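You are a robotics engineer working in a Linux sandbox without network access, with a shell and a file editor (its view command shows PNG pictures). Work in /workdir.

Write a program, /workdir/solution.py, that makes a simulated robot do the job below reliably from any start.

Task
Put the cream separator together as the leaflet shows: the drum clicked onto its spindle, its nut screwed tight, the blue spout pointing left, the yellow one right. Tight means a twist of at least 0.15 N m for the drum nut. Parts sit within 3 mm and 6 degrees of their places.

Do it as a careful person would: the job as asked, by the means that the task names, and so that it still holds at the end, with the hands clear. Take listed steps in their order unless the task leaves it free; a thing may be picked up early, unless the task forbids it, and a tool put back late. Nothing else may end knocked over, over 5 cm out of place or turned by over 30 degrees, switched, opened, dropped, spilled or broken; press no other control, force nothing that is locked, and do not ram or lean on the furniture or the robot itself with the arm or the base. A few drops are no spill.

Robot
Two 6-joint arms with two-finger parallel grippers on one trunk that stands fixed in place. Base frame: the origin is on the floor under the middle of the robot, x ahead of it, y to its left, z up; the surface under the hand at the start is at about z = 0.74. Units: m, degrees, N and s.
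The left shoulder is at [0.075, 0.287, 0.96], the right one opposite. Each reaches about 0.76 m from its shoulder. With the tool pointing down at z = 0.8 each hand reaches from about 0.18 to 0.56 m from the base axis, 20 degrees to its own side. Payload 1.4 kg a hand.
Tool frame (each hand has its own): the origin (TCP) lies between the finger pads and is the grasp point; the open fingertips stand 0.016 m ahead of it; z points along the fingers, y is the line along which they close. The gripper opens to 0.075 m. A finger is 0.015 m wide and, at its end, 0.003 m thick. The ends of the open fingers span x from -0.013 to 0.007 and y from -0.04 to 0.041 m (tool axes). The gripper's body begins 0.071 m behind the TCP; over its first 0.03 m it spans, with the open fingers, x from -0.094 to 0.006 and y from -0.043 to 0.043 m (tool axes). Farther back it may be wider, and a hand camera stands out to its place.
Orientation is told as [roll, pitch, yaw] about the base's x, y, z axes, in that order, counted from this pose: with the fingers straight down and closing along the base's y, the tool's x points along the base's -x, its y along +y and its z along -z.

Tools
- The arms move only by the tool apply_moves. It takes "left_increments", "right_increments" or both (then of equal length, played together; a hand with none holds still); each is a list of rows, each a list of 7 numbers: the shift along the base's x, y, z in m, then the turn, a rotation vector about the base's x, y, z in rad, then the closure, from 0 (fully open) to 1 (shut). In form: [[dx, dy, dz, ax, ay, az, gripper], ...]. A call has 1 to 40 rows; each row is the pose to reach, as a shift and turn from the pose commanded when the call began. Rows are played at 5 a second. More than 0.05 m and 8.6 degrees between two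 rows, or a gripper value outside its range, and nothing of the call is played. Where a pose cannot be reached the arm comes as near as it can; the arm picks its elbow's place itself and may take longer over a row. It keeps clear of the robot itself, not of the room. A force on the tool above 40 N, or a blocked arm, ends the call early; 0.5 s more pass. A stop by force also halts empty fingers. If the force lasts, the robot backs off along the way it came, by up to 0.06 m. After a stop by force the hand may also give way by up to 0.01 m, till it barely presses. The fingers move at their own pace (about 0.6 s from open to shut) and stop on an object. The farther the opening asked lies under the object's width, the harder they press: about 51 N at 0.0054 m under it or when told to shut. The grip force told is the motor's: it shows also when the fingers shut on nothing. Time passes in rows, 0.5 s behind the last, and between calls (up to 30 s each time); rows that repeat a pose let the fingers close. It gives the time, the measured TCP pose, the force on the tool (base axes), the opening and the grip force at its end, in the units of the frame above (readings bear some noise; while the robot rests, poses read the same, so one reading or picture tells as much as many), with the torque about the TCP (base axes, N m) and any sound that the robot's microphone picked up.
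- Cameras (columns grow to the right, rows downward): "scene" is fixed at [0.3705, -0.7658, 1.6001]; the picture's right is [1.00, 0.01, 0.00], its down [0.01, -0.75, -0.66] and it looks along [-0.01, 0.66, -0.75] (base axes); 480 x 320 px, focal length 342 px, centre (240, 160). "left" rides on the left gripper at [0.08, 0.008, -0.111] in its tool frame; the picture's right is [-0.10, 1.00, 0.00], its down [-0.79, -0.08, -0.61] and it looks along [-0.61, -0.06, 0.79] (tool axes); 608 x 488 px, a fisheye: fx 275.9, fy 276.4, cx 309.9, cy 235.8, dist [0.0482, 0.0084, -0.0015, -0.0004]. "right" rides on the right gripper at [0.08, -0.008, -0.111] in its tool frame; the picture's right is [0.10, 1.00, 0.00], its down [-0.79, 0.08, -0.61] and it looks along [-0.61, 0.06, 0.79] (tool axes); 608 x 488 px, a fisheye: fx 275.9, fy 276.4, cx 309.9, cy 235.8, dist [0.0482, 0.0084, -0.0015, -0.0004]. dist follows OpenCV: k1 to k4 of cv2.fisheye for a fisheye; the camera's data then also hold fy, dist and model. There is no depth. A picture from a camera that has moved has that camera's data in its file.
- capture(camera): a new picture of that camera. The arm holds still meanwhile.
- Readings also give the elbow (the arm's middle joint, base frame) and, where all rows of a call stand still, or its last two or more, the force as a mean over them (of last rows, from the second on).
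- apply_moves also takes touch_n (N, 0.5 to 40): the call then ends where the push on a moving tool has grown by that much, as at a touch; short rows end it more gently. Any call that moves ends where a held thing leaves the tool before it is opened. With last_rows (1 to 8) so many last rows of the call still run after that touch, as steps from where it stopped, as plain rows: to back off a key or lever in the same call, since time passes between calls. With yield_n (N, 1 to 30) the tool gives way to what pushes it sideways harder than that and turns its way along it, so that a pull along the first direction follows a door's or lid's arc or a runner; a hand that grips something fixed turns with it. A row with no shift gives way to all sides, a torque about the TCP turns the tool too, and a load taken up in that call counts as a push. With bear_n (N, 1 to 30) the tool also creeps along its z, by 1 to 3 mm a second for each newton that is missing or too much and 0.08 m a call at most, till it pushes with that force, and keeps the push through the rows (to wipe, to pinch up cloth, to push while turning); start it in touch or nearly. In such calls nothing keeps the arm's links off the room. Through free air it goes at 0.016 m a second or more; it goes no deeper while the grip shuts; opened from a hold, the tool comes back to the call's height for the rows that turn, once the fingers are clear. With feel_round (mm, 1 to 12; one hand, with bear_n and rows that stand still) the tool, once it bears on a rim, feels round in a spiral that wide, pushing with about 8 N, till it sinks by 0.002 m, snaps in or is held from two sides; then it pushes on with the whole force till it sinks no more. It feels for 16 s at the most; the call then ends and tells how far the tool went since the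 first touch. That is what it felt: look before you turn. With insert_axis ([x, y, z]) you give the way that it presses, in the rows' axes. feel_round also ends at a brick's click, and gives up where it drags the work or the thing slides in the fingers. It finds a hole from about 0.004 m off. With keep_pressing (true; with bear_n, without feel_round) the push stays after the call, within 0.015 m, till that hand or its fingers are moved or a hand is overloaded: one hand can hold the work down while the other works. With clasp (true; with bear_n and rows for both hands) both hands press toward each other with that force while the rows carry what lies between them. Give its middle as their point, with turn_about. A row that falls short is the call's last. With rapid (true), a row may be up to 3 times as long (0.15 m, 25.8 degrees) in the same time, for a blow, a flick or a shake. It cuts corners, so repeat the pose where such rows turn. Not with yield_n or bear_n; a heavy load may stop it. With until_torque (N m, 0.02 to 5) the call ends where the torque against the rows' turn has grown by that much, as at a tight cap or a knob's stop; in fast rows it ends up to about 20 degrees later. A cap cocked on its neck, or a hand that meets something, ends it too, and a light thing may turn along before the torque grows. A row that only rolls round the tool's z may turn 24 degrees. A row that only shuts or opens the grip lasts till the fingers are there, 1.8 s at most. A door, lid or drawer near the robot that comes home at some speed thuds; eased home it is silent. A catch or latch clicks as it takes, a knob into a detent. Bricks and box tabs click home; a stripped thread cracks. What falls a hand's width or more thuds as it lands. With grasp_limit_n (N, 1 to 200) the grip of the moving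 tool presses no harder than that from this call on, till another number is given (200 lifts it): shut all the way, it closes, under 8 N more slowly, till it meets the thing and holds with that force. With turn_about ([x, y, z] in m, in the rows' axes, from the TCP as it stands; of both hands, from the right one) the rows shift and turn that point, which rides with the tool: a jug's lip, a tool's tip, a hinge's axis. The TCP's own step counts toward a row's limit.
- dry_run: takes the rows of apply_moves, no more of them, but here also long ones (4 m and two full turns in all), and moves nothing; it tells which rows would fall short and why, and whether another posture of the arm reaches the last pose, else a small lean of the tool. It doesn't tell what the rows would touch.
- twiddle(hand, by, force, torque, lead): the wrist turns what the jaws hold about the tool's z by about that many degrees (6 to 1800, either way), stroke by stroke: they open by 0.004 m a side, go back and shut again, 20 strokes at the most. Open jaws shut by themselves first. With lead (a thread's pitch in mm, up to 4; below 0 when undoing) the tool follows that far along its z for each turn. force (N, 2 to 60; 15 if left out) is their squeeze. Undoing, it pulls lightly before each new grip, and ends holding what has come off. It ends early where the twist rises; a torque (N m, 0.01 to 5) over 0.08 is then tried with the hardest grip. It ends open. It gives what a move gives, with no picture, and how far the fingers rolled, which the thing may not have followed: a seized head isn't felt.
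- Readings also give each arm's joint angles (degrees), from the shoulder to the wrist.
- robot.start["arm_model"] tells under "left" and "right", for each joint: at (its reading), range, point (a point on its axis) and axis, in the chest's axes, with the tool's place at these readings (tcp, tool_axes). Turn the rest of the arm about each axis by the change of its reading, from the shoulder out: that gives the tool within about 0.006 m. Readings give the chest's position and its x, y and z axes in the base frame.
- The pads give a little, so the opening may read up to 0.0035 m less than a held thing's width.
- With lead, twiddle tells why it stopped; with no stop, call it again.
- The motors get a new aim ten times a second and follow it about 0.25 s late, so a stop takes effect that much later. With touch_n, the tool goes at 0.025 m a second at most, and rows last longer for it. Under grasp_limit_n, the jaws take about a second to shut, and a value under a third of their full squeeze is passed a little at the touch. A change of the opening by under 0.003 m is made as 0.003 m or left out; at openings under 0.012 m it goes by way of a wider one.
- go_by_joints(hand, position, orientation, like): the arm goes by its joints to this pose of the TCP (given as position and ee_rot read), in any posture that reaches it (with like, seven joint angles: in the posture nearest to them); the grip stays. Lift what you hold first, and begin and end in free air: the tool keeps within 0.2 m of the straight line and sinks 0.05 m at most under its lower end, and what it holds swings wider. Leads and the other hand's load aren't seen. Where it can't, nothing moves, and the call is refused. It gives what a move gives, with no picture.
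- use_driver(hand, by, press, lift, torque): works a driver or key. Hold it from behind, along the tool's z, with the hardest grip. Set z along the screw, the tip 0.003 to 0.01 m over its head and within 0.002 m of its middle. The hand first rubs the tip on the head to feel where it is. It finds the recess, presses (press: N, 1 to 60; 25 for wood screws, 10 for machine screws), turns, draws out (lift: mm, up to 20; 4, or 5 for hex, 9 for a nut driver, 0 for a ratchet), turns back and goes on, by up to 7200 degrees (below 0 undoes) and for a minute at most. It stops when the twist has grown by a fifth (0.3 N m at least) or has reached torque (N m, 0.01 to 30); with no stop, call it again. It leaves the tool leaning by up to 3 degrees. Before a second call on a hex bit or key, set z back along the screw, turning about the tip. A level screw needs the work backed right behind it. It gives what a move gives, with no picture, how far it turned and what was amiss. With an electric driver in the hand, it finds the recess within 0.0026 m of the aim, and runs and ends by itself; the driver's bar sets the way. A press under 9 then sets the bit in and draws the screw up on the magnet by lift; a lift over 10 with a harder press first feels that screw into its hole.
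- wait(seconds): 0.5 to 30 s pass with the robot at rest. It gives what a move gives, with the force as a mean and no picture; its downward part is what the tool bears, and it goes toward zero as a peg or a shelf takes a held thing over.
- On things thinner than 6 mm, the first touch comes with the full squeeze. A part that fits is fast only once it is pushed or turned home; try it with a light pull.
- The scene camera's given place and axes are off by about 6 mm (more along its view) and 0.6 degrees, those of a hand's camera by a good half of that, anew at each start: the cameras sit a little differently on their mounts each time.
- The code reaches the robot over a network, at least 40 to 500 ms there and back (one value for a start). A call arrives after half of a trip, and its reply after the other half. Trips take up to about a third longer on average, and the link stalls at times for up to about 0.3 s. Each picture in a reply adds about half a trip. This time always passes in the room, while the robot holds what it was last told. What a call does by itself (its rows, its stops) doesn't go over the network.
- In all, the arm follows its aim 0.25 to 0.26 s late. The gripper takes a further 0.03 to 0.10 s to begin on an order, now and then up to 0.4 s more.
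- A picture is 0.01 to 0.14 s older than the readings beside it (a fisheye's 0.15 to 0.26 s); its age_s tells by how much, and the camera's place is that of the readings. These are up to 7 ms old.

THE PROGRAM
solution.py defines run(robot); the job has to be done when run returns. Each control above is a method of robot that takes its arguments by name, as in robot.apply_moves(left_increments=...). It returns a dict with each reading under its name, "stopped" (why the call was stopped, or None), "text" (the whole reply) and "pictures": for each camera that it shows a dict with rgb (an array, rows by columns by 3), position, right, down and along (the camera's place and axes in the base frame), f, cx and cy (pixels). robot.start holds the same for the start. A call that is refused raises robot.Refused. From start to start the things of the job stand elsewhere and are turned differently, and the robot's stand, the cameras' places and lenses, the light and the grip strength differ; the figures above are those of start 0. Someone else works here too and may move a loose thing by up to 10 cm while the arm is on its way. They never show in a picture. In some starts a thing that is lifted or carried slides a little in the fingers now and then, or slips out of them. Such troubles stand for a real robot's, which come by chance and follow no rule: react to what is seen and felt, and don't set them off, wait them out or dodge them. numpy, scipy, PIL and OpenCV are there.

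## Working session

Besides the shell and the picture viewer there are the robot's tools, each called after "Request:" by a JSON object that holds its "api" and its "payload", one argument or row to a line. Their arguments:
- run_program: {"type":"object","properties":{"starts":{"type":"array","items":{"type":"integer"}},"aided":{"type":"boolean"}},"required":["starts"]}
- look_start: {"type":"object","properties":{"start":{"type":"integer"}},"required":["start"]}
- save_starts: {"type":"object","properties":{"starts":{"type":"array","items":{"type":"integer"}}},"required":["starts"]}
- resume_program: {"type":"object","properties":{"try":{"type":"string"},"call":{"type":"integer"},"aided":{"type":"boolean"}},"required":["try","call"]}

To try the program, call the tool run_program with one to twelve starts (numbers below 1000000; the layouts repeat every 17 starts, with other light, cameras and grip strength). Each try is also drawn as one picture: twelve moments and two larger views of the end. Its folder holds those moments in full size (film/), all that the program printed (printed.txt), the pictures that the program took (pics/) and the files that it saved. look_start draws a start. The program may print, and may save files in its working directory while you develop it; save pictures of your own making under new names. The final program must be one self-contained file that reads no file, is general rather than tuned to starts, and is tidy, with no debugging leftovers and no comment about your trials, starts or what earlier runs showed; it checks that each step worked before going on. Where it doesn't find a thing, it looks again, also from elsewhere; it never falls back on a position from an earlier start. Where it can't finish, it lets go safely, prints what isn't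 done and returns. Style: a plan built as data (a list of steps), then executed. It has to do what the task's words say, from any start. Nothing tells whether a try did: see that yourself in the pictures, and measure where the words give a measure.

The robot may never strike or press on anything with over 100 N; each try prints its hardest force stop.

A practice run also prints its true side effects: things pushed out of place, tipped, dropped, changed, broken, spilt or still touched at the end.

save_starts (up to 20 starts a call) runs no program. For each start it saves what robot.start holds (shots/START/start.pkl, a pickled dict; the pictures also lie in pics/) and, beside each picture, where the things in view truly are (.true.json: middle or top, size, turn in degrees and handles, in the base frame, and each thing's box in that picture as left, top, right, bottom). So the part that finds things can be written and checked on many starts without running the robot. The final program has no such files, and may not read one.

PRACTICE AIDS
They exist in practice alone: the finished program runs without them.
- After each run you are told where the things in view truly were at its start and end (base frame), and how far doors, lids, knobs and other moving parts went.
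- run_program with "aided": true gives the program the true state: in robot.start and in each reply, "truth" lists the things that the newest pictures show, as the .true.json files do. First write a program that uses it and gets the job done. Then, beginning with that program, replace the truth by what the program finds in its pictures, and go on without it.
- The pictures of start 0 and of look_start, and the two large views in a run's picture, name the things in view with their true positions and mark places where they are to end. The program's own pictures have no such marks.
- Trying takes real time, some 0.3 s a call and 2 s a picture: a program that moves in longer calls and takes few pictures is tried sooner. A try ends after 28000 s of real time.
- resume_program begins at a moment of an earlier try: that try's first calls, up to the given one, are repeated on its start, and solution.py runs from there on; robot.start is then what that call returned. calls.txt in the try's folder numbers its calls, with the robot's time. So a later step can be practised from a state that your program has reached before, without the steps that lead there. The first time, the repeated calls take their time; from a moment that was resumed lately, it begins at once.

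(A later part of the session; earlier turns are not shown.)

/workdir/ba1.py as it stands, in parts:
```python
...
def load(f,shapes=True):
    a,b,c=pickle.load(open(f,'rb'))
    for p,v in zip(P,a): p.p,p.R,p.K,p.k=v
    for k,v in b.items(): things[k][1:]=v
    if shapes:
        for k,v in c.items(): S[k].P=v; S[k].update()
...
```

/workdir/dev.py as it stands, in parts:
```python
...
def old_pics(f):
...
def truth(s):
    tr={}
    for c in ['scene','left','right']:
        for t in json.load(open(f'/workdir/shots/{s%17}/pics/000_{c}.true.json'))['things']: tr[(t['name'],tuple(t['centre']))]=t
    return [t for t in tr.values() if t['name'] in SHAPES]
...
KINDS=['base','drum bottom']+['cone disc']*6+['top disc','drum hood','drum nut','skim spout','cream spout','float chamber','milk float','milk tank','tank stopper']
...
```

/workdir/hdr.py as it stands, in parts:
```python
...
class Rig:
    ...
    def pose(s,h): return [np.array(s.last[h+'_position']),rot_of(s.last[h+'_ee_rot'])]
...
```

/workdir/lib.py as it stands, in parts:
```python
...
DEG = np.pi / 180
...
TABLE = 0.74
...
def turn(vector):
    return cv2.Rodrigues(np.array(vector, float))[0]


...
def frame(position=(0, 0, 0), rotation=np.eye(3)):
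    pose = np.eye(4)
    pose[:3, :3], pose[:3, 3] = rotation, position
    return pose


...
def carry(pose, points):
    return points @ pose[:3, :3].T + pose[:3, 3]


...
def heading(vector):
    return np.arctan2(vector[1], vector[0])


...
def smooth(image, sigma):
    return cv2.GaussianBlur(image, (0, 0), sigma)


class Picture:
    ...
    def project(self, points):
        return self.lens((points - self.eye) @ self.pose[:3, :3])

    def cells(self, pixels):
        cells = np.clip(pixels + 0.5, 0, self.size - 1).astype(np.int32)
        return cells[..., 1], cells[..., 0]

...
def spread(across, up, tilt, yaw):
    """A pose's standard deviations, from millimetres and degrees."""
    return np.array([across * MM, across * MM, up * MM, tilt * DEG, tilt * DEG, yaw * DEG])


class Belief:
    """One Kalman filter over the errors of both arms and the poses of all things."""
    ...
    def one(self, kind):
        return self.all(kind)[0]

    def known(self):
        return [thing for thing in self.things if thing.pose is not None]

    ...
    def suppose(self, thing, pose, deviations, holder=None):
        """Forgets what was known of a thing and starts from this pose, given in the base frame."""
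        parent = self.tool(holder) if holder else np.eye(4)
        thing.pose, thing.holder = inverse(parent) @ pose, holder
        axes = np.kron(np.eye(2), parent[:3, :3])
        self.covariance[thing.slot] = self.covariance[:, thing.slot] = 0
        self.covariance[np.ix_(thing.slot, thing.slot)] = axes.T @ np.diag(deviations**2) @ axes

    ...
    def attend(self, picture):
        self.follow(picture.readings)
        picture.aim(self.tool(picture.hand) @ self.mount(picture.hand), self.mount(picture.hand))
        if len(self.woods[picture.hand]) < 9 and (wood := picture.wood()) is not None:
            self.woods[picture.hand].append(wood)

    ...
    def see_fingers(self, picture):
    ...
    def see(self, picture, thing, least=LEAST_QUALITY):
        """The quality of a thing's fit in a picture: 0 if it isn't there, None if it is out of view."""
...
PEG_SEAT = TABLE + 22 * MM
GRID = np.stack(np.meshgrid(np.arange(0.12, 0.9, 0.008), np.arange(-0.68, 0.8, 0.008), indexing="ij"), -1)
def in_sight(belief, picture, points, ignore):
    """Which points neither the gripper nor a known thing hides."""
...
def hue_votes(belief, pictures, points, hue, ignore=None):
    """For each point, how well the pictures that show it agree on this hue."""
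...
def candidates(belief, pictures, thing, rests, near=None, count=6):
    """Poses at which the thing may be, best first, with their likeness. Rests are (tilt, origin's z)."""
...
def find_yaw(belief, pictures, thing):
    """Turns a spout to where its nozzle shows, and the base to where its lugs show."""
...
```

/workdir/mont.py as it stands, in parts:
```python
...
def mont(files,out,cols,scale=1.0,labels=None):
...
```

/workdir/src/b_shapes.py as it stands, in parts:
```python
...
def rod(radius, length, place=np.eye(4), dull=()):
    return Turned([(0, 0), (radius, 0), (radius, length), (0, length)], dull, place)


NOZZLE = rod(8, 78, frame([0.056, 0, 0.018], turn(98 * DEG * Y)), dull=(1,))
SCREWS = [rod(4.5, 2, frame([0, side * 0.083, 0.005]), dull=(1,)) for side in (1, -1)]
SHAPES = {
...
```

```bash
cd /workdir; cat src/d_belief.py; cat src/e_finding.py; cat t5.py
```

```text
# ---------------------------------------------------------------- what is known


@dataclass
class Reading:
    """An arm's joints as read, how far they trail their command, and the gripper's opening."""

    joints: np.ndarray
    trail: np.ndarray
    width: float


class Thing:
    """A part of the separator. Its pose is in the base frame, or in the tool frame of its holder."""

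    def __init__(self, kind, slot):
        self.kind, self.slot = kind, slot
        self.shapes = SHAPES[kind]
        self.body, self.hue = self.shapes[0], HUE_OF.get(kind, "grey")
        self.middle = self.body.height / 2 * Z
        self.pose = self.holder = None
        self.fitted = False


# An arm's errors: joint offsets, sag under weight, backlash, the place of its foot, the camera's
# mount, and a slack that changes as the arm moves.
OFFSET, SAG, LASH, FOOT, SEAT, SLACK = (slice(6 * i, 6 * i + 6) for i in range(6))
ARM_GUESS = np.r_[np.zeros(6), np.array([0, 0.04, 0, 0.28, 0.28, 0]) * DEG,
                  [-0.35, -0.04, -0.03, -0.05, -0.22, -0.2], np.zeros(18)]
ARM_SPREAD = np.r_[[1.8 * DEG] * 6, np.array([0, 0.04, 0.06, 0.2, 0.2, 0.1]) * DEG, [0.15, 0.05, 0.05, 0.08, 0.12, 0.12],
                   [2.5 * MM] * 3, [0.5 * DEG] * 3, [3 * MM] * 3, [0.3 * DEG] * 3, [0.45 * MM] * 3, [0.1 * DEG] * 3]
LEAST_QUALITY = 0.42


def spread(across, up, tilt, yaw):
    """A pose's standard deviations, from millimetres and degrees."""
    return np.array([across * MM, across * MM, up * MM, tilt * DEG, tilt * DEG, yaw * DEG])


class Belief:
    """One Kalman filter over the errors of both arms and the poses of all things."""

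    def __init__(self, kinds):
        self.arm_slot = {hand: 36 * i + np.arange(36) for i, hand in enumerate(SIDE)}
        self.things = [Thing(kind, 72 + 6 * i + np.arange(6)) for i, kind in enumerate(kinds)]
        self.errors = {hand: ARM_GUESS.copy() for hand in SIDE}
        self.covariance = np.diag(np.r_[ARM_SPREAD, ARM_SPREAD, np.zeros(6 * len(kinds))] ** 2)
        self.readings = {}
        self.woods = {hand: [] for hand in SIDE}

    def all(self, kind):
        return [thing for thing in self.things if thing.kind == kind]

    def one(self, kind):
        return self.all(kind)[0]

    def known(self):
        return [thing for thing in self.things if thing.pose is not None]

    def follow(self, readings):
        """Takes new readings; the farther an arm has moved, the less is known of its slack."""
        for hand, reading in readings.items():
            moved = norm(reading.joints - self.readings.get(hand, reading).joints)
            keep = np.exp(-moved / (20 * DEG) - 0.25 * min(1, moved / DEG) - 0.02)
            slot = self.arm_slot[hand][SLACK]
            self.errors[hand][SLACK] *= keep
            self.covariance[slot] *= keep
            self.covariance[:, slot] *= keep
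            self.covariance[slot, slot] += (1 - keep**2) * ARM_SPREAD[SLACK] ** 2
        self.readings = readings

    def true_tool(self, hand, joints, trail=np.zeros(6)):
        """Where the tool truly is at these readings, and how that depends on the arm's errors."""
        errors = self.errors[hand]
        tool, points, axes = linkage(hand, joints)
        torques = weight_torques(tool, points, axes)
        hinges = np.vstack([np.cross(points, axes).T, axes.T])
        slopes = np.hstack([hinges, hinges * torques, hinges * trail, twists(shoulder(hand)),
                            np.zeros((6, 6)), twists(tool[:3, 3])])
        tool = tool_at(hand, joints + errors[OFFSET] + errors[SAG] * torques + errors[LASH] * trail)
        tool = nudged(tool, errors[FOOT], shoulder(hand))
        return nudged(tool, errors[SLACK], tool[:3, 3]), slopes

    def tool(self, hand):
        return self.true_tool(hand, self.readings[hand].joints, self.readings[hand].trail)[0]

    def joints_to(self, hand, tool, trail=np.zeros(6)):
        """The readings at which the tool truly has this pose."""
        wanted = tool
        for _ in range(4):
            wanted = wanted @ inverse(self.true_tool(hand, joints_for(hand, wanted), trail)[0]) @ tool
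        return joints_for(hand, wanted)

    def mount(self, hand):
        return nudged(MOUNT[hand], self.errors[hand][SEAT], MOUNT[hand][:3, 3])

    def where(self, thing):
        return self.tool(thing.holder) @ thing.pose if thing.holder else thing.pose

    def suppose(self, thing, pose, deviations, holder=None):
        """Forgets what was known of a thing and starts from this pose, given in the base frame."""
        parent = self.tool(holder) if holder else np.eye(4)
        thing.pose, thing.holder = inverse(parent) @ pose, holder
        axes = np.kron(np.eye(2), parent[:3, :3])
        self.covariance[thing.slot] = self.covariance[:, thing.slot] = 0
        self.covariance[np.ix_(thing.slot, thing.slot)] = axes.T @ np.diag(deviations**2) @ axes

    def tool_slopes(self, hand):
        slopes = np.zeros((6, len(self.covariance)))
        slopes[:, self.arm_slot[hand]] = self.true_tool(hand, self.readings[hand].joints, self.readings[hand].trail)[1]
        return slopes

    def camera_slopes(self, hand):
        slopes, tool = self.tool_slopes(hand), self.tool(hand)
        slopes[:, self.arm_slot[hand][SEAT]] = twists((tool @ self.mount(hand))[:3, 3], tool[:3, :3])
        return slopes

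    def thing_slopes(self, thing):
        slopes = self.tool_slopes(thing.holder) if thing.holder else np.zeros((6, len(self.covariance)))
        axes = self.tool(thing.holder)[:3, :3] if thing.holder else np.eye(3)
        slopes[:, thing.slot] = twists(carry(self.where(thing), thing.middle), axes)
        return slopes

    def absorb(self, slopes, sighting):
        shared = self.covariance @ slopes.T
        gain = shared @ np.linalg.inv(np.eye(6) + sighting.information @ slopes @ shared)
        change = gain @ sighting.pull
        self.covariance -= gain @ sighting.information @ shared.T
        self.covariance = (self.covariance + self.covariance.T) / 2
        for hand in SIDE:
            self.errors[hand] += change[self.arm_slot[hand]]
        for thing in self.known():
            thing.pose = nudged(thing.pose, change[thing.slot], carry(thing.pose, thing.middle))

    def measure(self, picture, outline, centre, slopes, least):
        """Fits an outline and, if it fits well and where it may be, learns from it."""
        slopes = np.linalg.solve(twists(centre), slopes - self.camera_slopes(picture.hand))
        sighting = fit_outline(picture, outline, centre, slopes @ self.covariance @ slopes.T)
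        if sighting is None:
            return None
        if sighting.quality < least or sighting.surprise > 4.5:
            return 0.0
        self.absorb(slopes, sighting)
        picture.pose = self.tool(picture.hand) @ self.mount(picture.hand)
        return sighting.quality

    def attend(self, picture):
        self.follow(picture.readings)
        picture.aim(self.tool(picture.hand) @ self.mount(picture.hand), self.mount(picture.hand))
        if len(self.woods[picture.hand]) < 9 and (wood := picture.wood()) is not None:
            self.woods[picture.hand].append(wood)

    def hue_score(self, picture, pixels, hue):
        return picture.hue_score(pixels, hue, np.median(self.woods[picture.hand], 0))

    def see_fingers(self, picture):
        tool = self.tool(picture.hand)
        points, tangents = finger_edges(picture.readings[picture.hand].width)

        def outline(twist):
            pose = nudged(tool, twist, tool[:3, 3])
            return carry(pose, points), tangents @ pose[:3, :3].T

        self.measure(picture, outline, tool[:3, 3], self.tool_slopes(picture.hand), 0.6)
        picture.aim(picture.pose, self.mount(picture.hand))

    def bodies(self):
        return [(shape, self.where(thing) @ shape.place) for thing in self.known() for shape in thing.shapes]

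    def visible_edges(self, picture, thing, pose):
        """A thing's edges at this pose, without those that anything hides."""
        step = 3.5 * norm(carry(pose, thing.middle) - picture.eye) / picture.focal[0]
        own = [(shape, pose @ shape.place) for shape in thing.shapes]
        rest = [(shape, self.where(other) @ shape.place) for other in self.known() if other is not thing
                for shape in other.shapes]
        all_points, all_tangents = [], []
        for shape, place in own:
            points, tangents = shape.edges(carry(inverse(place), picture.eye), step)
            points, tangents = carry(place, points), tangents @ place[:3, :3].T
            seen = picture.shows(points)
            rays = unit(points - picture.eye)
            for body, stand in own + rest:
                middle = carry(stand, body.height / 2 * Z) - picture.eye
                near = seen & (middle @ middle - (rays @ middle) ** 2 < body.reach**2)
                if stand is not place and near.any():
                    back = inverse(stand)
                    seen[near] = ~body.hides(carry(back, points[near]), carry(back, picture.eye))
            all_points.append(points[seen])
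            all_tangents.append(tangents[seen])
        return np.vstack(all_points), np.vstack(all_tangents)

    def see(self, picture, thing, least=LEAST_QUALITY):
        """The quality of a thing's fit in a picture: 0 if it isn't there, None if it is out of view."""
        pose = self.where(thing)
        centre = carry(pose, thing.middle)
        if angle_between(centre - picture.eye, picture.pose[:3, 2]) > 70 * DEG:
            return None
        last = {}

        def outline(twist):
            if not last or norm((twist - last["twist"]) * [1, 1, 1, 0.05, 0.05, 0.05]) > 1.2 * MM:
                last.update(twist=twist, edges=self.visible_edges(picture, thing, nudged(pose, twist, centre)))
            change = nudged(pose, twist, centre) @ inverse(nudged(pose, last["twist"], centre))
            return carry(change, last["edges"][0]), last["edges"][1] @ change[:3, :3].T

        return self.measure(picture, outline, centre, self.thing_slopes(thing), least)


# ---------------------------------------------------------------- finding things

BOARD = TABLE + 12 * MM
PEG_SEAT = TABLE + 22 * MM
GRID = np.stack(np.meshgrid(np.arange(0.12, 0.9, 0.008), np.arange(-0.68, 0.8, 0.008), indexing="ij"), -1)


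def in_sight(belief, picture, points, ignore):
    """Which points neither the gripper nor a known thing hides."""
    seen = picture.shows(points)
    rays, ranges = unit(points - picture.eye), norm(points - picture.eye)
    for thing in belief.known():
        pose = belief.where(thing)
        middle = carry(pose, thing.middle) - picture.eye
        near = seen & (middle @ middle - (rays @ middle) ** 2 < thing.body.reach**2)
        near &= ranges > norm(middle) - thing.body.reach
        if thing is not ignore and near.any():
            seen[near] = ~thing.body.hides(carry(inverse(pose), points[near]), carry(inverse(pose), picture.eye))
    return seen


def hue_votes(belief, pictures, points, hue, ignore=None):
    """For each point, how well the pictures that show it agree on this hue."""
    total, count = np.zeros(len(points)), np.full(len(points), 0.5)
    for picture in pictures:
        seen = in_sight(belief, picture, points, ignore)
        total += seen * belief.hue_score(picture, picture.project(points), hue)
        count += seen
    return total / count


def likeness(belief, pictures, thing, middles, axes, blur):
    """How much each place and axis looks like the thing, over all pictures that show it."""
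    total, weights = np.zeros(len(middles)), np.full(len(middles), 0.6)
    for picture in pictures:
        some = np.flatnonzero(in_sight(belief, picture, middles, thing))
        if not len(some):
            continue
        toward, axis = picture.eye - middles[some], axes[some]
        view = np.rint(np.arccos(np.clip(np.sum(unit(toward) * axis, axis=1), -1, 1)) / (10 * DEG)).astype(int)
        across = unit(np.cross(axis, toward))
        basis = (np.stack([np.cross(across, axis), across, axis], 1) @ picture.pose[:3, :3]).astype(np.float32)
        origin = ((-toward - thing.middle[2] * axis) @ picture.pose[:3, :3]).astype(np.float32)[:, None]
        points, tangents, inner = (part[view] @ basis for part in thing.body.templates())
        pixels = picture.lens(points + origin)
        along = picture.lens(points + origin + np.float32(MM) * tangents) - pixels
        clear = picture.clear[picture.cells(pixels)]
        edges = np.sum(picture.edge_score(pixels, along[..., ::-1] * [1, -1], blur) * clear, axis=1)
        hue = belief.hue_score(picture, picture.lens(inner + origin), thing.hue).mean(1)
        weight = clear.mean(1) ** 2 * np.minimum(1, (0.35 / norm(toward)) ** 2)
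        total[some] += weight * edges / np.maximum(clear.sum(1), 1) * (0.25 + 0.75 * hue)
        weights[some] += weight
    return total / weights


def vacant(belief, thing, middles):
    """Which places no other known thing takes up."""
    free = np.ones(len(middles), bool)
    for other in belief.known():
        if other is not thing and not other.holder:
            room = 0.8 * (min(thing.body.radius, thing.middle[2] + 10 * MM) + min(other.body.radius, other.body.reach))
            free &= norm((middles - carry(other.pose, other.middle))[:, :2]) > room
    return free


def leaders(middles, merit, apart, count):
    """The best places that lie some way apart."""
    chosen = []
    for i in np.argsort(-merit)[:3000]:
        if len(chosen) < count and (not chosen or norm(middles[chosen] - middles[i]).min() > apart):
            chosen.append(i)
    return chosen


def candidates(belief, pictures, thing, rests, near=None, count=6):
    """Poses at which the thing may be, best first, with their likeness. Rests are (tilt, origin's z)."""
    middles, axes = [], []
    for tilt, height in rests:
        level = np.dstack([GRID, np.full(GRID.shape[:2], height + np.cos(tilt) * thing.middle[2])]).reshape(-1, 3)
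        votes = hue_votes(belief, pictures, level, thing.hue, thing).reshape(GRID.shape[:2])
        likely = (smooth(votes, max(0.7, thing.body.radius / 0.016)) > 0.1).ravel() & vacant(belief, thing, level)
        likely &= np.minimum(*(norm((level - shoulder(hand))[:, :2]) for hand in SIDE)) < 0.82
        if near is not None:
            likely &= norm((level - near[0])[:, :2]) < near[1]
        for yaw in np.arange(0, 360, 24 if np.sin(tilt) > 0.1 else 360) * DEG:
            middles.append(level[likely])
            axes.append(np.tile(turn(yaw * Z) @ turn(tilt * Y) @ Z, (likely.sum(), 1)))
    middles, axes = np.vstack(middles), np.vstack(axes)
    if not len(middles):
        return []
    merit = np.concatenate([likeness(belief, pictures, thing, middles[i:i + 5000], axes[i:i + 5000], 4)
                            for i in range(0, len(middles), 5000)])
    best = leaders(middles + 0.03 * axes, merit, 0.02, 2 * count + 6)
    middles, axes = middles[best], axes[best]
    for blur, shift, lean in [(2, 4, 8), (2, 3, 8), (2, 2, 6), (1, 1.5, 4), (1, 1, 3), (1, 0.6, 2)]:
        jitter = RANDOM.normal(size=(2, len(middles), 50, 3)) * (np.arange(50) > 0)[:, None]
        lean *= DEG * np.where(np.abs(axes[:, 2]) > 0.7, 0.008 / thing.body.reach, 1)[:, None, None]
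        middles = (middles[:, None] + jitter[0] * shift * MM * [1, 1, 0.4]).reshape(-1, 3)
        axes = unit(axes[:, None] + jitter[1] * lean * [1, 1, 0.3]).reshape(-1, 3)
        merit = likeness(belief, pictures, thing, middles, axes, blur)
        best = merit.reshape(-1, 50).argmax(1) + np.arange(0, len(merit), 50)
        middles, axes, merit = middles[best], axes[best], merit[best]
    return [(frame(middles[i] - thing.middle[2] * axes[i], turn_onto(Z, axes[i])), merit[i])
            for i in leaders(middles, merit * vacant(belief, thing, middles), 0.02, count)]


def find_yaw(belief, pictures, thing):
    """Turns a spout to where its nozzle shows, and the base to where its lugs show."""
    if thing.kind == "base":
        marks = np.array([[x, side * r, 4] for side in (1, -1) for r in (78, 84, 90) for x in (-7, 7)]) * MM
        yaws = np.arange(-60, 61) * DEG
    else:
        marks = carry(NOZZLE.place, np.linspace(0.2, 0.95, 8)[:, None] * NOZZLE.height * Z)
        yaws = np.arange(0, 360, 1.5) * DEG
    points = carry(thing.pose, (about(2, yaws) @ marks.T).transpose(0, 2, 1))
    votes = hue_votes(belief, pictures, points.reshape(-1, 3), thing.hue, thing if thing.kind != "base" else None)
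    votes = votes.reshape(len(yaws), -1).mean(1)
    votes = sum(np.roll(votes, k) for k in range(-2, 3))
    return thing.pose @ frame(rotation=turn(yaws[votes.argmax()] * Z))
from dev import *
def sweep(B,P,things):
    Q=[]
    for p in P:
        B.attend(p); B.see_fingers(p); Q.append([B.see(p,t) for t in things])
    return np.array(Q,float)
for s in map(int,sys.argv[1:]):
    t0=time.time(); P=old_pics(f'runs/009_start{s}/log.pkl'); B=Belief(KINDS); T=truth(s)
    for p in P: B.attend(p)
    level=np.dstack([GRID,np.full(GRID.shape[:2],TABLE+0.06)]).reshape(-1,3)
    v=smooth(hue_votes(B,P,level,'green').reshape(GRID.shape[:2])*(np.abs(GRID[...,1])<0.4),4); b=B.one('base')
    B.suppose(b,frame([*level[v.argmax()][:2],TABLE]),spread(20,0.1,0.05,0.01)); p0=b.pose[:3,3].copy()
    Q=sweep(B,P,[b]); B.suppose(b,find_yaw(B,P,b),spread(2,0.1,0.05,2))
    print(s,'base',v.max().round(2),p0*1000,b.pose[:3,3]*1000,'yaw',round(heading(b.pose[:,0])/DEG,1),Q.T[0])
    for group in (['skim spout','cream spout','milk tank','float chamber','top disc','milk float'],['cone disc','drum hood','drum bottom','tank stopper','drum nut']):
        for k in group:
            th=B.one(k); rests=[(0,{'cone disc':PEG_SEAT,'top disc':PEG_SEAT,'tank stopper':BOARD}.get(k,TABLE))]
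            if k=='drum bottom': rests+=[(a,TABLE+z) for a,z in th.body.rests()[1:]]
            t1=time.time(); C=candidates(B,P,th,rests,count=len(B.all(k))+2); tt=[t for t in T if t['name']==k]
            def err(pose): return min(norm(carry(pose,th.middle)[:2]-(true_pose(t)[:2,3] if 'spout' in k else t['centre'][:2])) for t in tt)*1000 if tt else -1
            print(f'   {k:14} {time.time()-t1:.1f}s',' '.join(f'{m:.2f}({err(p):.0f}mm,{angle_between(p[:3,2],Z)/DEG:.0f}°)' for p,m in C))
            for x,(p,m) in zip(B.all(k),C):
                up=angle_between(p[:3,2],Z)<12*DEG
                if up: p=frame([*carry(p,th.middle)[:2],rests[0][1]])
                B.suppose(x,p,spread(3,0.3,0.2,0.01) if up else spread(3,2,4,4))
                if 'spout' in k: B.suppose(x,find_yaw(B,P,x),spread(3,.3,.2,3))
        Q=sweep(B,P,sorted(B.known(),key=lambda t:-t.body.radius))
    print('   rejected',(Q==0).sum(),'of',(Q>=0).sum(),'base',b.pose[:3,3]*1000,round(heading(b.pose[:,0])/DEG,1),'spouts',[(round(heading(B.one(t['name']).pose[:,0])/DEG,1),t['yaw']) for t in T if 'spout' in t['name']],round(time.time()-t0))
mont([draw(B,P[i],1.5) for i in (4,5,10,13)],'v/a.png',2)
```

View /workdir/start0/pics/000_scene.png

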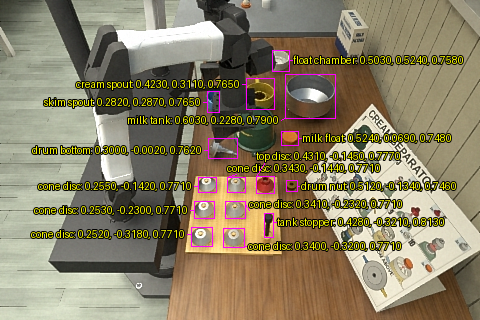

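```bash
cd /workdir; cat arm.py hdr.py exp3.py; cat mont.py; ls v | head -50; ls runs; python3 -c "
import json
t=json.load(open('shots/0/pics/000_scene.true.json'))
for x in t['things']: print(x)
print([k for k in t])
"
```

```text
import numpy as np
from scipy.spatial.transform import Rotation as Rot
DOWN=np.diag([-1.,1,-1])
SIDE={'left':1,'right':-1}
LO=np.radians([-148,-88,2,-88,2,-118]); HI=np.radians([173,118,175,88,178,118])
def Rz(a): c,s=np.cos(a),np.sin(a); return np.array([[c,-s,0],[s,c,0],[0,0,1]])
def Ry(a): c,s=np.cos(a),np.sin(a); return np.array([[c,0,s],[0,1,0],[-s,0,c]])
def Rx(a): c,s=np.cos(a),np.sin(a); return np.array([[1,0,0],[0,c,-s],[0,s,c]])
def rot_of(rpy): return Rot.from_euler('xyz',rpy,degrees=True).as_matrix()@DOWN
def chain(h,q):
    s=SIDE[h]; P=[];A=[]
    R=Rz(-s*q[0]); p=np.array([0.06,0.3*s,0.96]); P.append(p); A.append(np.array([0,0,-s*1.]))
    p=p+R@[0.02,0,0]; P.append(p); A.append(R[:,1])
    R=R@Ry(q[1]); p=p+R@[0,0,0.264]; P.append(p); A.append(R[:,1])
    R=R@Ry(q[2]); p=p+R@[-0.06,0,0.245]; P.append(p); A.append(R[:,1])
    R=R@Ry(q[3]); p=p+R@[0,0,0.074]; P.append(p); A.append(-s*R[:,0])
    R=R@Rx(-s*(q[4]-np.pi/2)); P.append(p); A.append(-s*R[:,2])
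    R=R@Rz(-s*q[5])
    return p+R@[0.044,0,0.1663],R,np.array(P),np.array(A)
def fk(h,q): return chain(h,q)[:2]
def jac(h,q):
    p,R,P,A=chain(h,q); return np.vstack([np.cross(A,p-P).T,A.T])
def ik(h,p,R):
    s=SIDE[h]; w=p-R@[0.044,0,0.1663]-[0.06,0.3*s,0.96]
    yaw=np.arctan2(w[1],w[0]); M=Rz(-yaw)@R; z=M[:,2]
    pitch=np.arctan2(z[0],z[2])%(2*np.pi); b=-np.arcsin(np.clip(z[1],-1,1))
    N=Rx(-b)@Ry(-pitch)@M; roll=np.arctan2(N[1,0],N[0,0])
    r=np.hypot(w[0],w[1])-0.02-0.074*np.sin(pitch); v=w[2]-0.074*np.cos(pitch)
    a,c=0.264,np.hypot(0.245,0.06); k=(r*r+v*v-a*a-c*c)/(2*a*c)
    if abs(k)>=1: return None
    e=np.arccos(k); sh=np.arctan2(r,v)-np.arctan2(c*np.sin(e),a+c*np.cos(e)); el=e+np.arctan2(0.06,0.245)
    return np.array([-s*yaw,sh,el,pitch-sh-el,np.pi/2-s*b,-s*roll])
def margin(h,p,R):
    q=ik(h,np.array(p),R)
    if q is None: return -99
    lo=LO.copy(); lo[2]=np.radians(14)
    return np.degrees(min((q-lo).min(),(HI-q).min()))
def ori(yaw,pitch=0,roll=0): return Rz(np.radians(yaw))@Ry(-np.radians(pitch))@Rx(np.radians(roll))@DOWN
import pickle
KNOWN=('t:','left_','right_','chest','left joints','right joints')
def notes(r): return ' | '.join(l for l in r['text'].split('\n') if not l.startswith(KNOWN))
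class Rig:
    def __init__(s,robot):
        s.r=robot; st=robot.start; s.last=st; s.log=[]; s.g={'left':0,'right':0}
        s.cmd={h:s.pose(h) for h in SIDE}
    def pose(s,h): return [np.array(s.last[h+'_position']),rot_of(s.last[h+'_ee_rot'])]
    def rec(s,kind,h,r,**kw):
        d={k:v for k,v in r.items() if k not in('pictures',)}
        s.log.append(dict(kind=kind,h=h,cmd=[x.copy() for x in s.cmd[h]],r=d,**kw))
    def play(s,h,poses,hold=2,**kw):
        p0,Ra=s.cmd[h]
        for p,R in poses: assert margin(h,p,R)>0.5,(h,p,margin(h,p,R))
        rows=[list(p-p0)+list(Rot.from_matrix(R@Ra.T).as_rotvec())+[s.g[h]] for p,R in poses]
        rows+=[rows[-1]]*hold
        r=s.r.apply_moves(**{h+'_increments':rows},**kw); s.cmd[h]=list(poses[-1]); s.last=r
        s.rec('move',h,r)
        if notes(r): print('NOTE',r['t'],notes(r))
        if 'measured one' in r['text']: s.cmd[h]=s.pose(h)
        elif np.linalg.norm(s.pose(h)[0]-s.cmd[h][0])>0.035: s.save(); raise RuntimeError('off')
        return r
    def go(s,h,p,R,g=None,step=0.02,hold=2,**kw):
        if g is not None: s.g[h]=g
        p0,Ra=s.cmd[h]; d=np.array(p)-p0; w=Rot.from_matrix(R@Ra.T).as_rotvec()
        n=int(max(np.linalg.norm(d)/step,np.linalg.norm(w)/0.13))+1
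        return s.play(h,[(p0+d*(i+1)/n,Rot.from_rotvec(w*(i+1)/n).as_matrix()@Ra) for i in range(n)],hold,**kw)
    def goj(s,h,p,R,hold=2):
        q0=ik(h,*s.cmd[h]); q1=ik(h,np.array(p),R)
        for n in range(1,38):
            P=[fk(h,q0+(q1-q0)*i/n) for i in range(n+1)]
            if all(np.linalg.norm(a[0]-b[0])<0.04 and Rot.from_matrix(a[1]@b[1].T).magnitude()<0.13 for a,b in zip(P,P[1:])): break
        return s.play(h,P[1:],hold)
    def cap(s,h):
        r=s.r.capture(camera=h); s.rec('cap',h,s.last,pic=r['pictures'][h],truth=r.get('truth')); return r['pictures'][h]
    def save(s): pickle.dump(s.log,open('log.pkl','wb'))
VIEWS=[(0.30,0.48,0.99,35,5),(0.48,0.44,1.0,10,22),(0.50,0.22,1.0,-15,22),(0.44,0.02,1.0,-55,22),(0.30,0.0,0.97,-20,10),(0.33,0.12,0.97,30,0),(0.36,0.2,1.0,-70,10),(0.27,0.30,1.0,0,0)]
def run(robot):
    G=Rig(robot)
    park=lambda h:G.goj(h,[0.22,0.52*SIDE[h],1.03],ori(55*SIDE[h],15))
    park('right')
    for h in ('left','right'):
        s=SIDE[h]
        for x,y,z,a,b in VIEWS[::-1]:
            G.goj(h,[x,y*s,z],ori(a*s,b),hold=3); G.cap(h)
        park(h)
    G.save()
import sys, cv2, numpy as np
def mont(files,out,cols,scale=1.0,labels=None):
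    ims=[cv2.imread(f) if isinstance(f,str) else f for f in files]
    ims=[cv2.resize(i,None,fx=scale,fy=scale,interpolation=cv2.INTER_CUBIC if scale>1 else cv2.INTER_AREA) for i in ims]
    h=max(i.shape[0] for i in ims); w=max(i.shape[1] for i in ims)
    rows=(len(ims)+cols-1)//cols
    M=np.zeros((rows*h,cols*w,3),np.uint8)
    for k,i in enumerate(ims):
        r,c=divmod(k,cols); M[r*h:r*h+i.shape[0],c*w:c*w+i.shape[1]]=i
        if labels: cv2.putText(M,str(labels[k]),(c*w+4,r*h+16),0,0.55,(0,255,255),2)
    cv2.imwrite(out,M)
a.png
b.png
l002.png
l005.png
l007.png
l009.png
l012.png
l014.png
l016.png
002_start1
003_start0
004_start0
005_start0
006_start0
006_start6
007_start0
008_start0
009_start0
009_start1
009_start2
009_start3
009_start4
009_start5
009_start6
009_start7
009_start8
{'name': 'cone disc', 'centre': [0.255, -0.142, 0.771], 'size': [0.056, 0.056, 0.018], 'yaw': -91.0, 'tilt': 0, 'foot_top_z': [0.762, 0.78], 'box': [198, 177, 216, 192]}
{'name': 'cone disc', 'centre': [0.253, -0.23, 0.771], 'size': [0.056, 0.056, 0.018], 'yaw': -91.0, 'tilt': 0, 'foot_top_z': [0.762, 0.78], 'box': [194, 201, 214, 218]}
{'name': 'cone disc', 'centre': [0.252, -0.318, 0.771], 'size': [0.056, 0.056, 0.018], 'yaw': -91.0, 'tilt': 0, 'foot_top_z': [0.762, 0.78], 'box': [191, 227, 212, 246]}
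{'name': 'cone disc', 'centre': [0.343, -0.144, 0.771], 'size': [0.056, 0.056, 0.018], 'yaw': -91.0, 'tilt': 0, 'foot_top_z': [0.762, 0.78], 'box': [227, 177, 245, 192]}
{'name': 'cone disc', 'centre': [0.341, -0.232, 0.771], 'size': [0.056, 0.056, 0.018], 'yaw': -91.0, 'tilt': 0, 'foot_top_z': [0.762, 0.78], 'box': [225, 201, 245, 218]}
{'name': 'cone disc', 'centre': [0.34, -0.32, 0.771], 'size': [0.056, 0.056, 0.018], 'yaw': -91.0, 'tilt': 0, 'foot_top_z': [0.762, 0.78], 'box': [223, 228, 244, 247]}
{'name': 'top disc', 'centre': [0.431, -0.145, 0.777], 'size': [0.056, 0.056, 0.03], 'yaw': -91.0, 'tilt': 0, 'foot_top_z': [0.762, 0.792], 'box': [256, 176, 274, 193]}
{'name': 'drum hood', 'centre': [0.281, 0.127, 0.769], 'size': [0.066, 0.066, 0.058], 'yaw': 82.0, 'tilt': 0, 'foot_top_z': [0.74, 0.798]}
{'name': 'skim spout', 'centre': [0.282, 0.287, 0.765], 'size': [0.188, 0.11, 0.05], 'yaw': 91.0, 'tilt': 0, 'foot_top_z': [0.74, 0.79], 'box': [207, 91, 219, 112]}
{'name': 'cream spout', 'centre': [0.423, 0.311, 0.765], 'size': [0.188, 0.11, 0.05], 'yaw': 93.0, 'tilt': 0, 'foot_top_z': [0.74, 0.79], 'box': [246, 78, 274, 109]}
{'name': 'float chamber', 'centre': [0.503, 0.524, 0.758], 'size': [0.11, 0.11, 0.036], 'yaw': 24.0, 'tilt': 0, 'foot_top_z': [0.74, 0.776], 'box': [272, 50, 289, 71]}
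{'name': 'milk float', 'centre': [0.524, 0.069, 0.748], 'size': [0.056, 0.056, 0.016], 'yaw': -125.0, 'tilt': 0, 'foot_top_z': [0.74, 0.757], 'box': [281, 131, 298, 145]}
{'name': 'milk tank', 'centre': [0.603, 0.228, 0.79], 'size': [0.17, 0.17, 0.1], 'yaw': -100.0, 'tilt': 0, 'foot_top_z': [0.74, 0.84], 'box': [285, 74, 335, 118]}
{'name': 'tank stopper', 'centre': [0.428, -0.321, 0.813], 'size': [0.022, 0.022, 0.122], 'yaw': -91.0, 'tilt': 0, 'foot_top_z': [0.752, 0.874], 'box': [264, 213, 273, 237]}
{'name': 'drum bottom', 'centre': [0.3, -0.002, 0.762], 'size': [0.072, 0.072, 0.088], 'yaw': -9.0, 'tilt': 113, 'foot_top_z': [0.711, 0.814], 'box': [208, 138, 237, 158]}
{'name': 'drum nut', 'centre': [0.512, -0.134, 0.746], 'size': [0.03, 0.03, 0.013], 'yaw': -156.0, 'tilt': 0, 'foot_top_z': [0.74, 0.753], 'box': [286, 180, 297, 191]}
['time_s', 'things']
```

```bash
cd /workdir; cat > t9.py <<'E'
from dev import *
P=old_pics('runs/009_start0/log.pkl')
mont([cv2.rotate(np.ascontiguousarray(P[i].rgb[:370,:,::-1]),cv2.ROTATE_180) for i in (1,2,4,5,6,8,10,12,13)],'v/a.png',3)
E
python3 t9.py; python3 - <<'E'
import json,glob
for s in range(17):
    T={}
    for c in ['scene','left','right']:
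        for t in json.load(open(f'/workdir/shots/{s}/pics/000_{c}.true.json'))['things']: T[(t['name'],tuple(t['centre']))]=t
    d={t['name']:t for t in T.values()}
    def f(k):
        if k not in d: return f'{k[-4:]}?'
        t=d[k]; return f"{k.replace('drum ','').replace('milk ','').replace(' spout','').replace('float ','').replace('tank ','')}({t['centre'][0]*1000:.0f},{t['centre'][1]*1000:.0f}"+(f",y{t['yaw']:.0f}" if 'spout' in k or (k=='drum bottom' and t['tilt']) else '')+')'
    print(s,' '.join(f(k) for k in ['drum bottom','drum hood','drum nut','skim spout','cream spout','float chamber','milk float','milk tank','tank stopper']))
E
```

```text
0 bottom(300,-2,y-9) hood(281,127) nut(512,-134) skim(282,287,y91) cream(423,311,y93) chamber(503,524) float(524,69) tank(603,228) stopper(428,-321)
1 bottom(331,-28) hood(330,140) nut(575,3) skim(335,297,y90) cream(480,289,y90) chamber(481,475) float(347,63) tank(668,198) stopper(544,-318)
2 bottom(215,-91) hood(455,-19) nut(488,-128) skim(234,207,y89) cream(397,270,y92) chamber(410,458) float(191,-4) tank(625,270) stopper(440,-382)
3 bottom(467,-100,y-57) hood(626,100) nut(551,-268) skim(269,261,y85) cream(455,169,y-83) chamber(321,521) float(272,70) tank(586,412) stopper(463,-358)
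4 bottom(291,38,y91) hood(307,133) nut(448,-92) skim(277,325,y88) cream(451,234,y-100) chamber(439,422) float(515,61) tank(680,254) stopper(464,-375)
5 bottom(319,73,y2) hood(492,-129) nut(403,-147) skim(286,240,y78) cream(461,233,y104) chamber(379,463) float(293,-122) tank(671,135) stopper(465,-440)
6 bottom(321,-77) hood(266,139) nut(527,53) skim(283,427,y80) cream(464,209,y105) chamber(566,420) float(304,41) tank(662,92) stopper(471,-402)
7 bottom(320,-20,y-39) hood(440,-52) nut(495,-182) skim(236,412,y93) cream(383,293,y100) chamber(466,478) float(231,145) tank(604,292) stopper(383,-343)
8 bottom(649,-57,y-19) hood(394,39) nut(676,-255) skim(384,247,y86) cream(526,143,y-91) chamber(486,470) float(406,-65) tank(708,257) stopper(589,-375)
9 bottom(295,-143,y-155) hood(232,106) nut(496,-214) skim(214,256,y87) cream(390,235,y74) chamber(345,485) float(218,-13) tank(600,298) stopper(405,-427)
10 bottom(241,3,y105) hood(246,120) nut(544,-43) skim(249,314,y96) cream(428,271,y71) chamber(289,505) float(558,21) tank(648,280) stopper(390,-360)
11 bottom(263,-75,y70) hood(495,-26) nut(449,-132) skim(230,251,y97) cream(381,193,y98) chamber(301,481) float(234,29) tank(622,231) stopper(485,-416)
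12 bottom(236,104,y123) hood(576,139) nut(428,-347) skim(238,390,y97) cream(418,237,y86) chamber(314,601) float(422,-7) tank(624,337) stopper(376,-340)
13 bottom(260,27) hood(313,237) nut(420,40) skim(297,425,y73) cream(490,374,y96) chamber(689,376) float(276,134) tank(687,166) stopper(544,-274)
14 bottom(234,-110,y169) hood(237,137) nut(440,-118) skim(231,306,y86) cream(403,200,y-95) chamber(386,435) float(505,27) tank(611,303) stopper(425,-388)
15 bottom(268,-78,y168) hood(547,173) nut(525,73) skim(262,301,y88) cream(430,269,y92) chamber(382,494) float(326,94) tank(743,256) stopper(499,-358)
16 bottom(487,25,y-88) hood(278,196) nut(639,-49) skim(268,397,y87) cream(422,374,y89) chamber(370,581) float(305,32) tank(603,385) stopper(467,-256)
```

View /workdir/v/a.png

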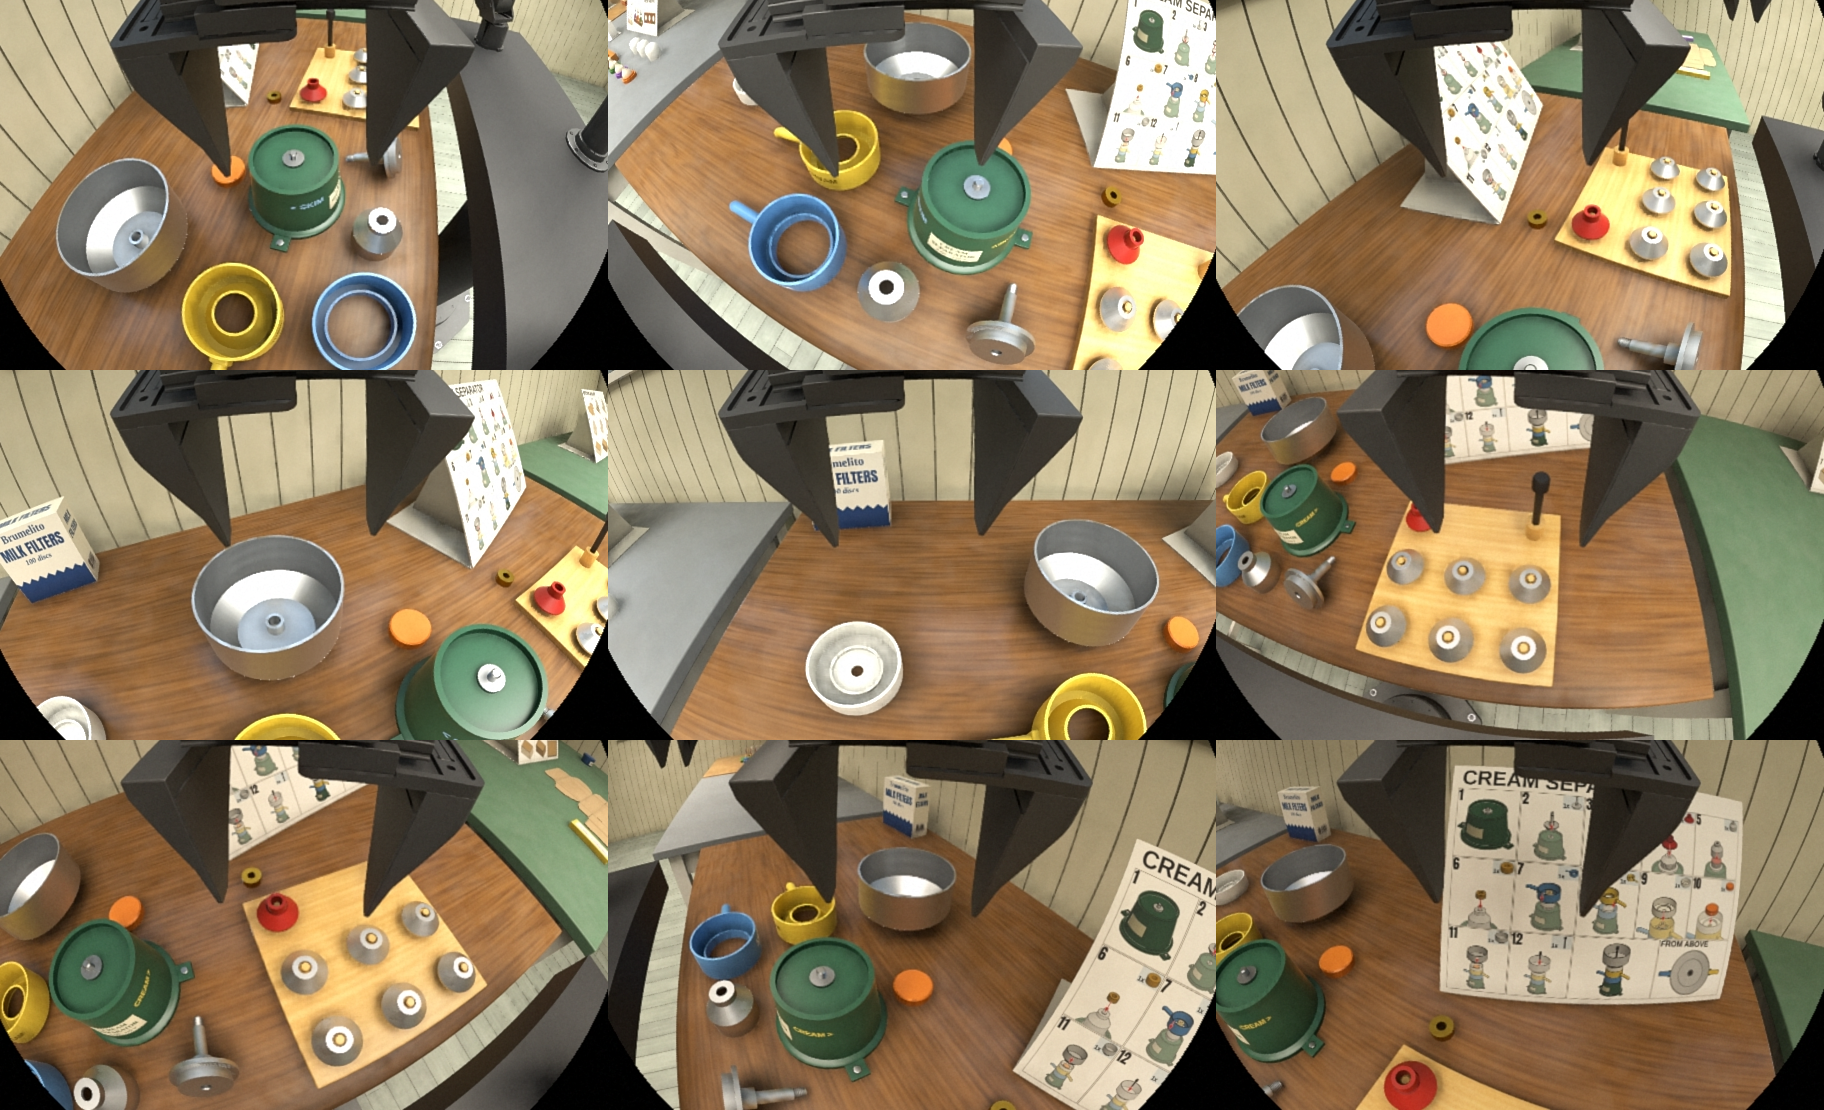

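```bash
cd /workdir; python3 - <<'E'
import re
s=open('src/b_shapes.py').read()
s=s.replace('NOZZLE = rod(8, 78, frame([0.056, 0, 0.018], turn(98 * DEG * Y)), dull=(1,))','NOZZLE = rod(8.4, 70, frame([0.058, 0, 0.021], turn(95 * DEG * Y)), dull=(1, 2))')
s=s.replace('SCREWS = [rod(4.5, 2, frame([0, side * 0.083, 0.005]), dull=(1,)) for side in (1, -1)]','SCREWS = [rod(5, 2, frame([0, side * 0.084, 0.005]), dull=(1,)) for side in (1, -1)]')
open('src/b_shapes.py','w').write(s)
E
cat > t10.py <<'E'
from dev import *
def sweep(B,P,things):
    Q=[]
    for p in P:
        B.attend(p); B.see_fingers(p); Q.append([B.see(p,t) for t in things])
    return np.array(Q,float)
ims=[]
for s in range(9):
    P=old_pics(f'runs/009_start{s}/log.pkl'); B=Belief(KINDS); T=truth(s)
    for p in P: B.attend(p)
    level=np.dstack([GRID,np.full(GRID.shape[:2],TABLE+0.06)]).reshape(-1,3)
    v=smooth(hue_votes(B,P,level,'green').reshape(GRID.shape[:2])*(np.abs(GRID[...,1])<0.4),4); b=B.one('base')
    B.suppose(b,frame([*level[v.argmax()][:2],TABLE]),spread(20,0.1,0.05,0.01))
    Q=sweep(B,P,[b]); B.suppose(b,find_yaw(B,P,b),spread(2,0.1,0.05,2))
    for k in ['skim spout','cream spout','milk tank','float chamber','top disc','milk float']:
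        th=B.one(k); z={'top disc':PEG_SEAT}.get(k,TABLE)
        p,m=candidates(B,P,th,[(0,z)],count=1)[0]
        B.suppose(th,frame([*carry(p,th.middle)[:2],z]),spread(3,0.3,0.2,0.01))
        if 'spout' in k: B.suppose(th,find_yaw(B,P,th),spread(3,.3,.2,3))
    Q=sweep(B,P,sorted(B.known(),key=lambda t:-t.body.radius))
    print(s,b.pose[:3,3]*1000,round(heading(b.pose[:,0])/DEG,1),(Q==0).sum(),(Q>=0).sum())
    for p in P: p.maps={}
    pickle.dump((B,P),open(f'sv{s}.pkl','wb'))
    level=np.dstack([GRID,np.full(GRID.shape[:2],TABLE+0.005)]).reshape(-1,3)
    C=[]
    for p in P:
        seen=in_sight(B,p,level,None); c=(p.rgb[p.cells(p.project(level))]+6.)/np.median(B.woods[p.hand],0); c[~seen]=np.nan; C.append(c)
    import warnings; warnings.simplefilter('ignore')
    C=np.nanmedian(np.array(C),0).reshape(*GRID.shape[:2],3)
    pickle.dump(C,open(f'map{s}.pkl','wb'))
    im=np.nan_to_num(C*[130,90,55]).clip(0,255).astype(np.uint8)[::-1,::-1,::-1]
    ims.append(cv2.resize(im,None,fx=3,fy=3,interpolation=cv2.INTER_NEAREST))
mont(ims,'v/a.png',3,labels=range(9))
E
time python3 t10.py
```

```text
0 [406.93  81.96 739.97] 0.1 0 79
1 [453.86  81.96 739.96] 0.0 0 86
2 [340.64  33.6  739.99] 0.0 0 77
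3 [411.86  30.18 739.99] -7.0 0 72
4 [407.75  31.2  739.98] -0.2 0 78
5 [398.6  -20.91 740.  ] -0.1 0 77
6 [405.92  28.55 739.99] -7.1 1 76
7 [364.41  78.37 740.02] -0.4 0 68
8 [498.85 -43.11 739.97] -2.2 1 92
real	0m54.665s
user	1m1.570s
sys	0m0.655s
```

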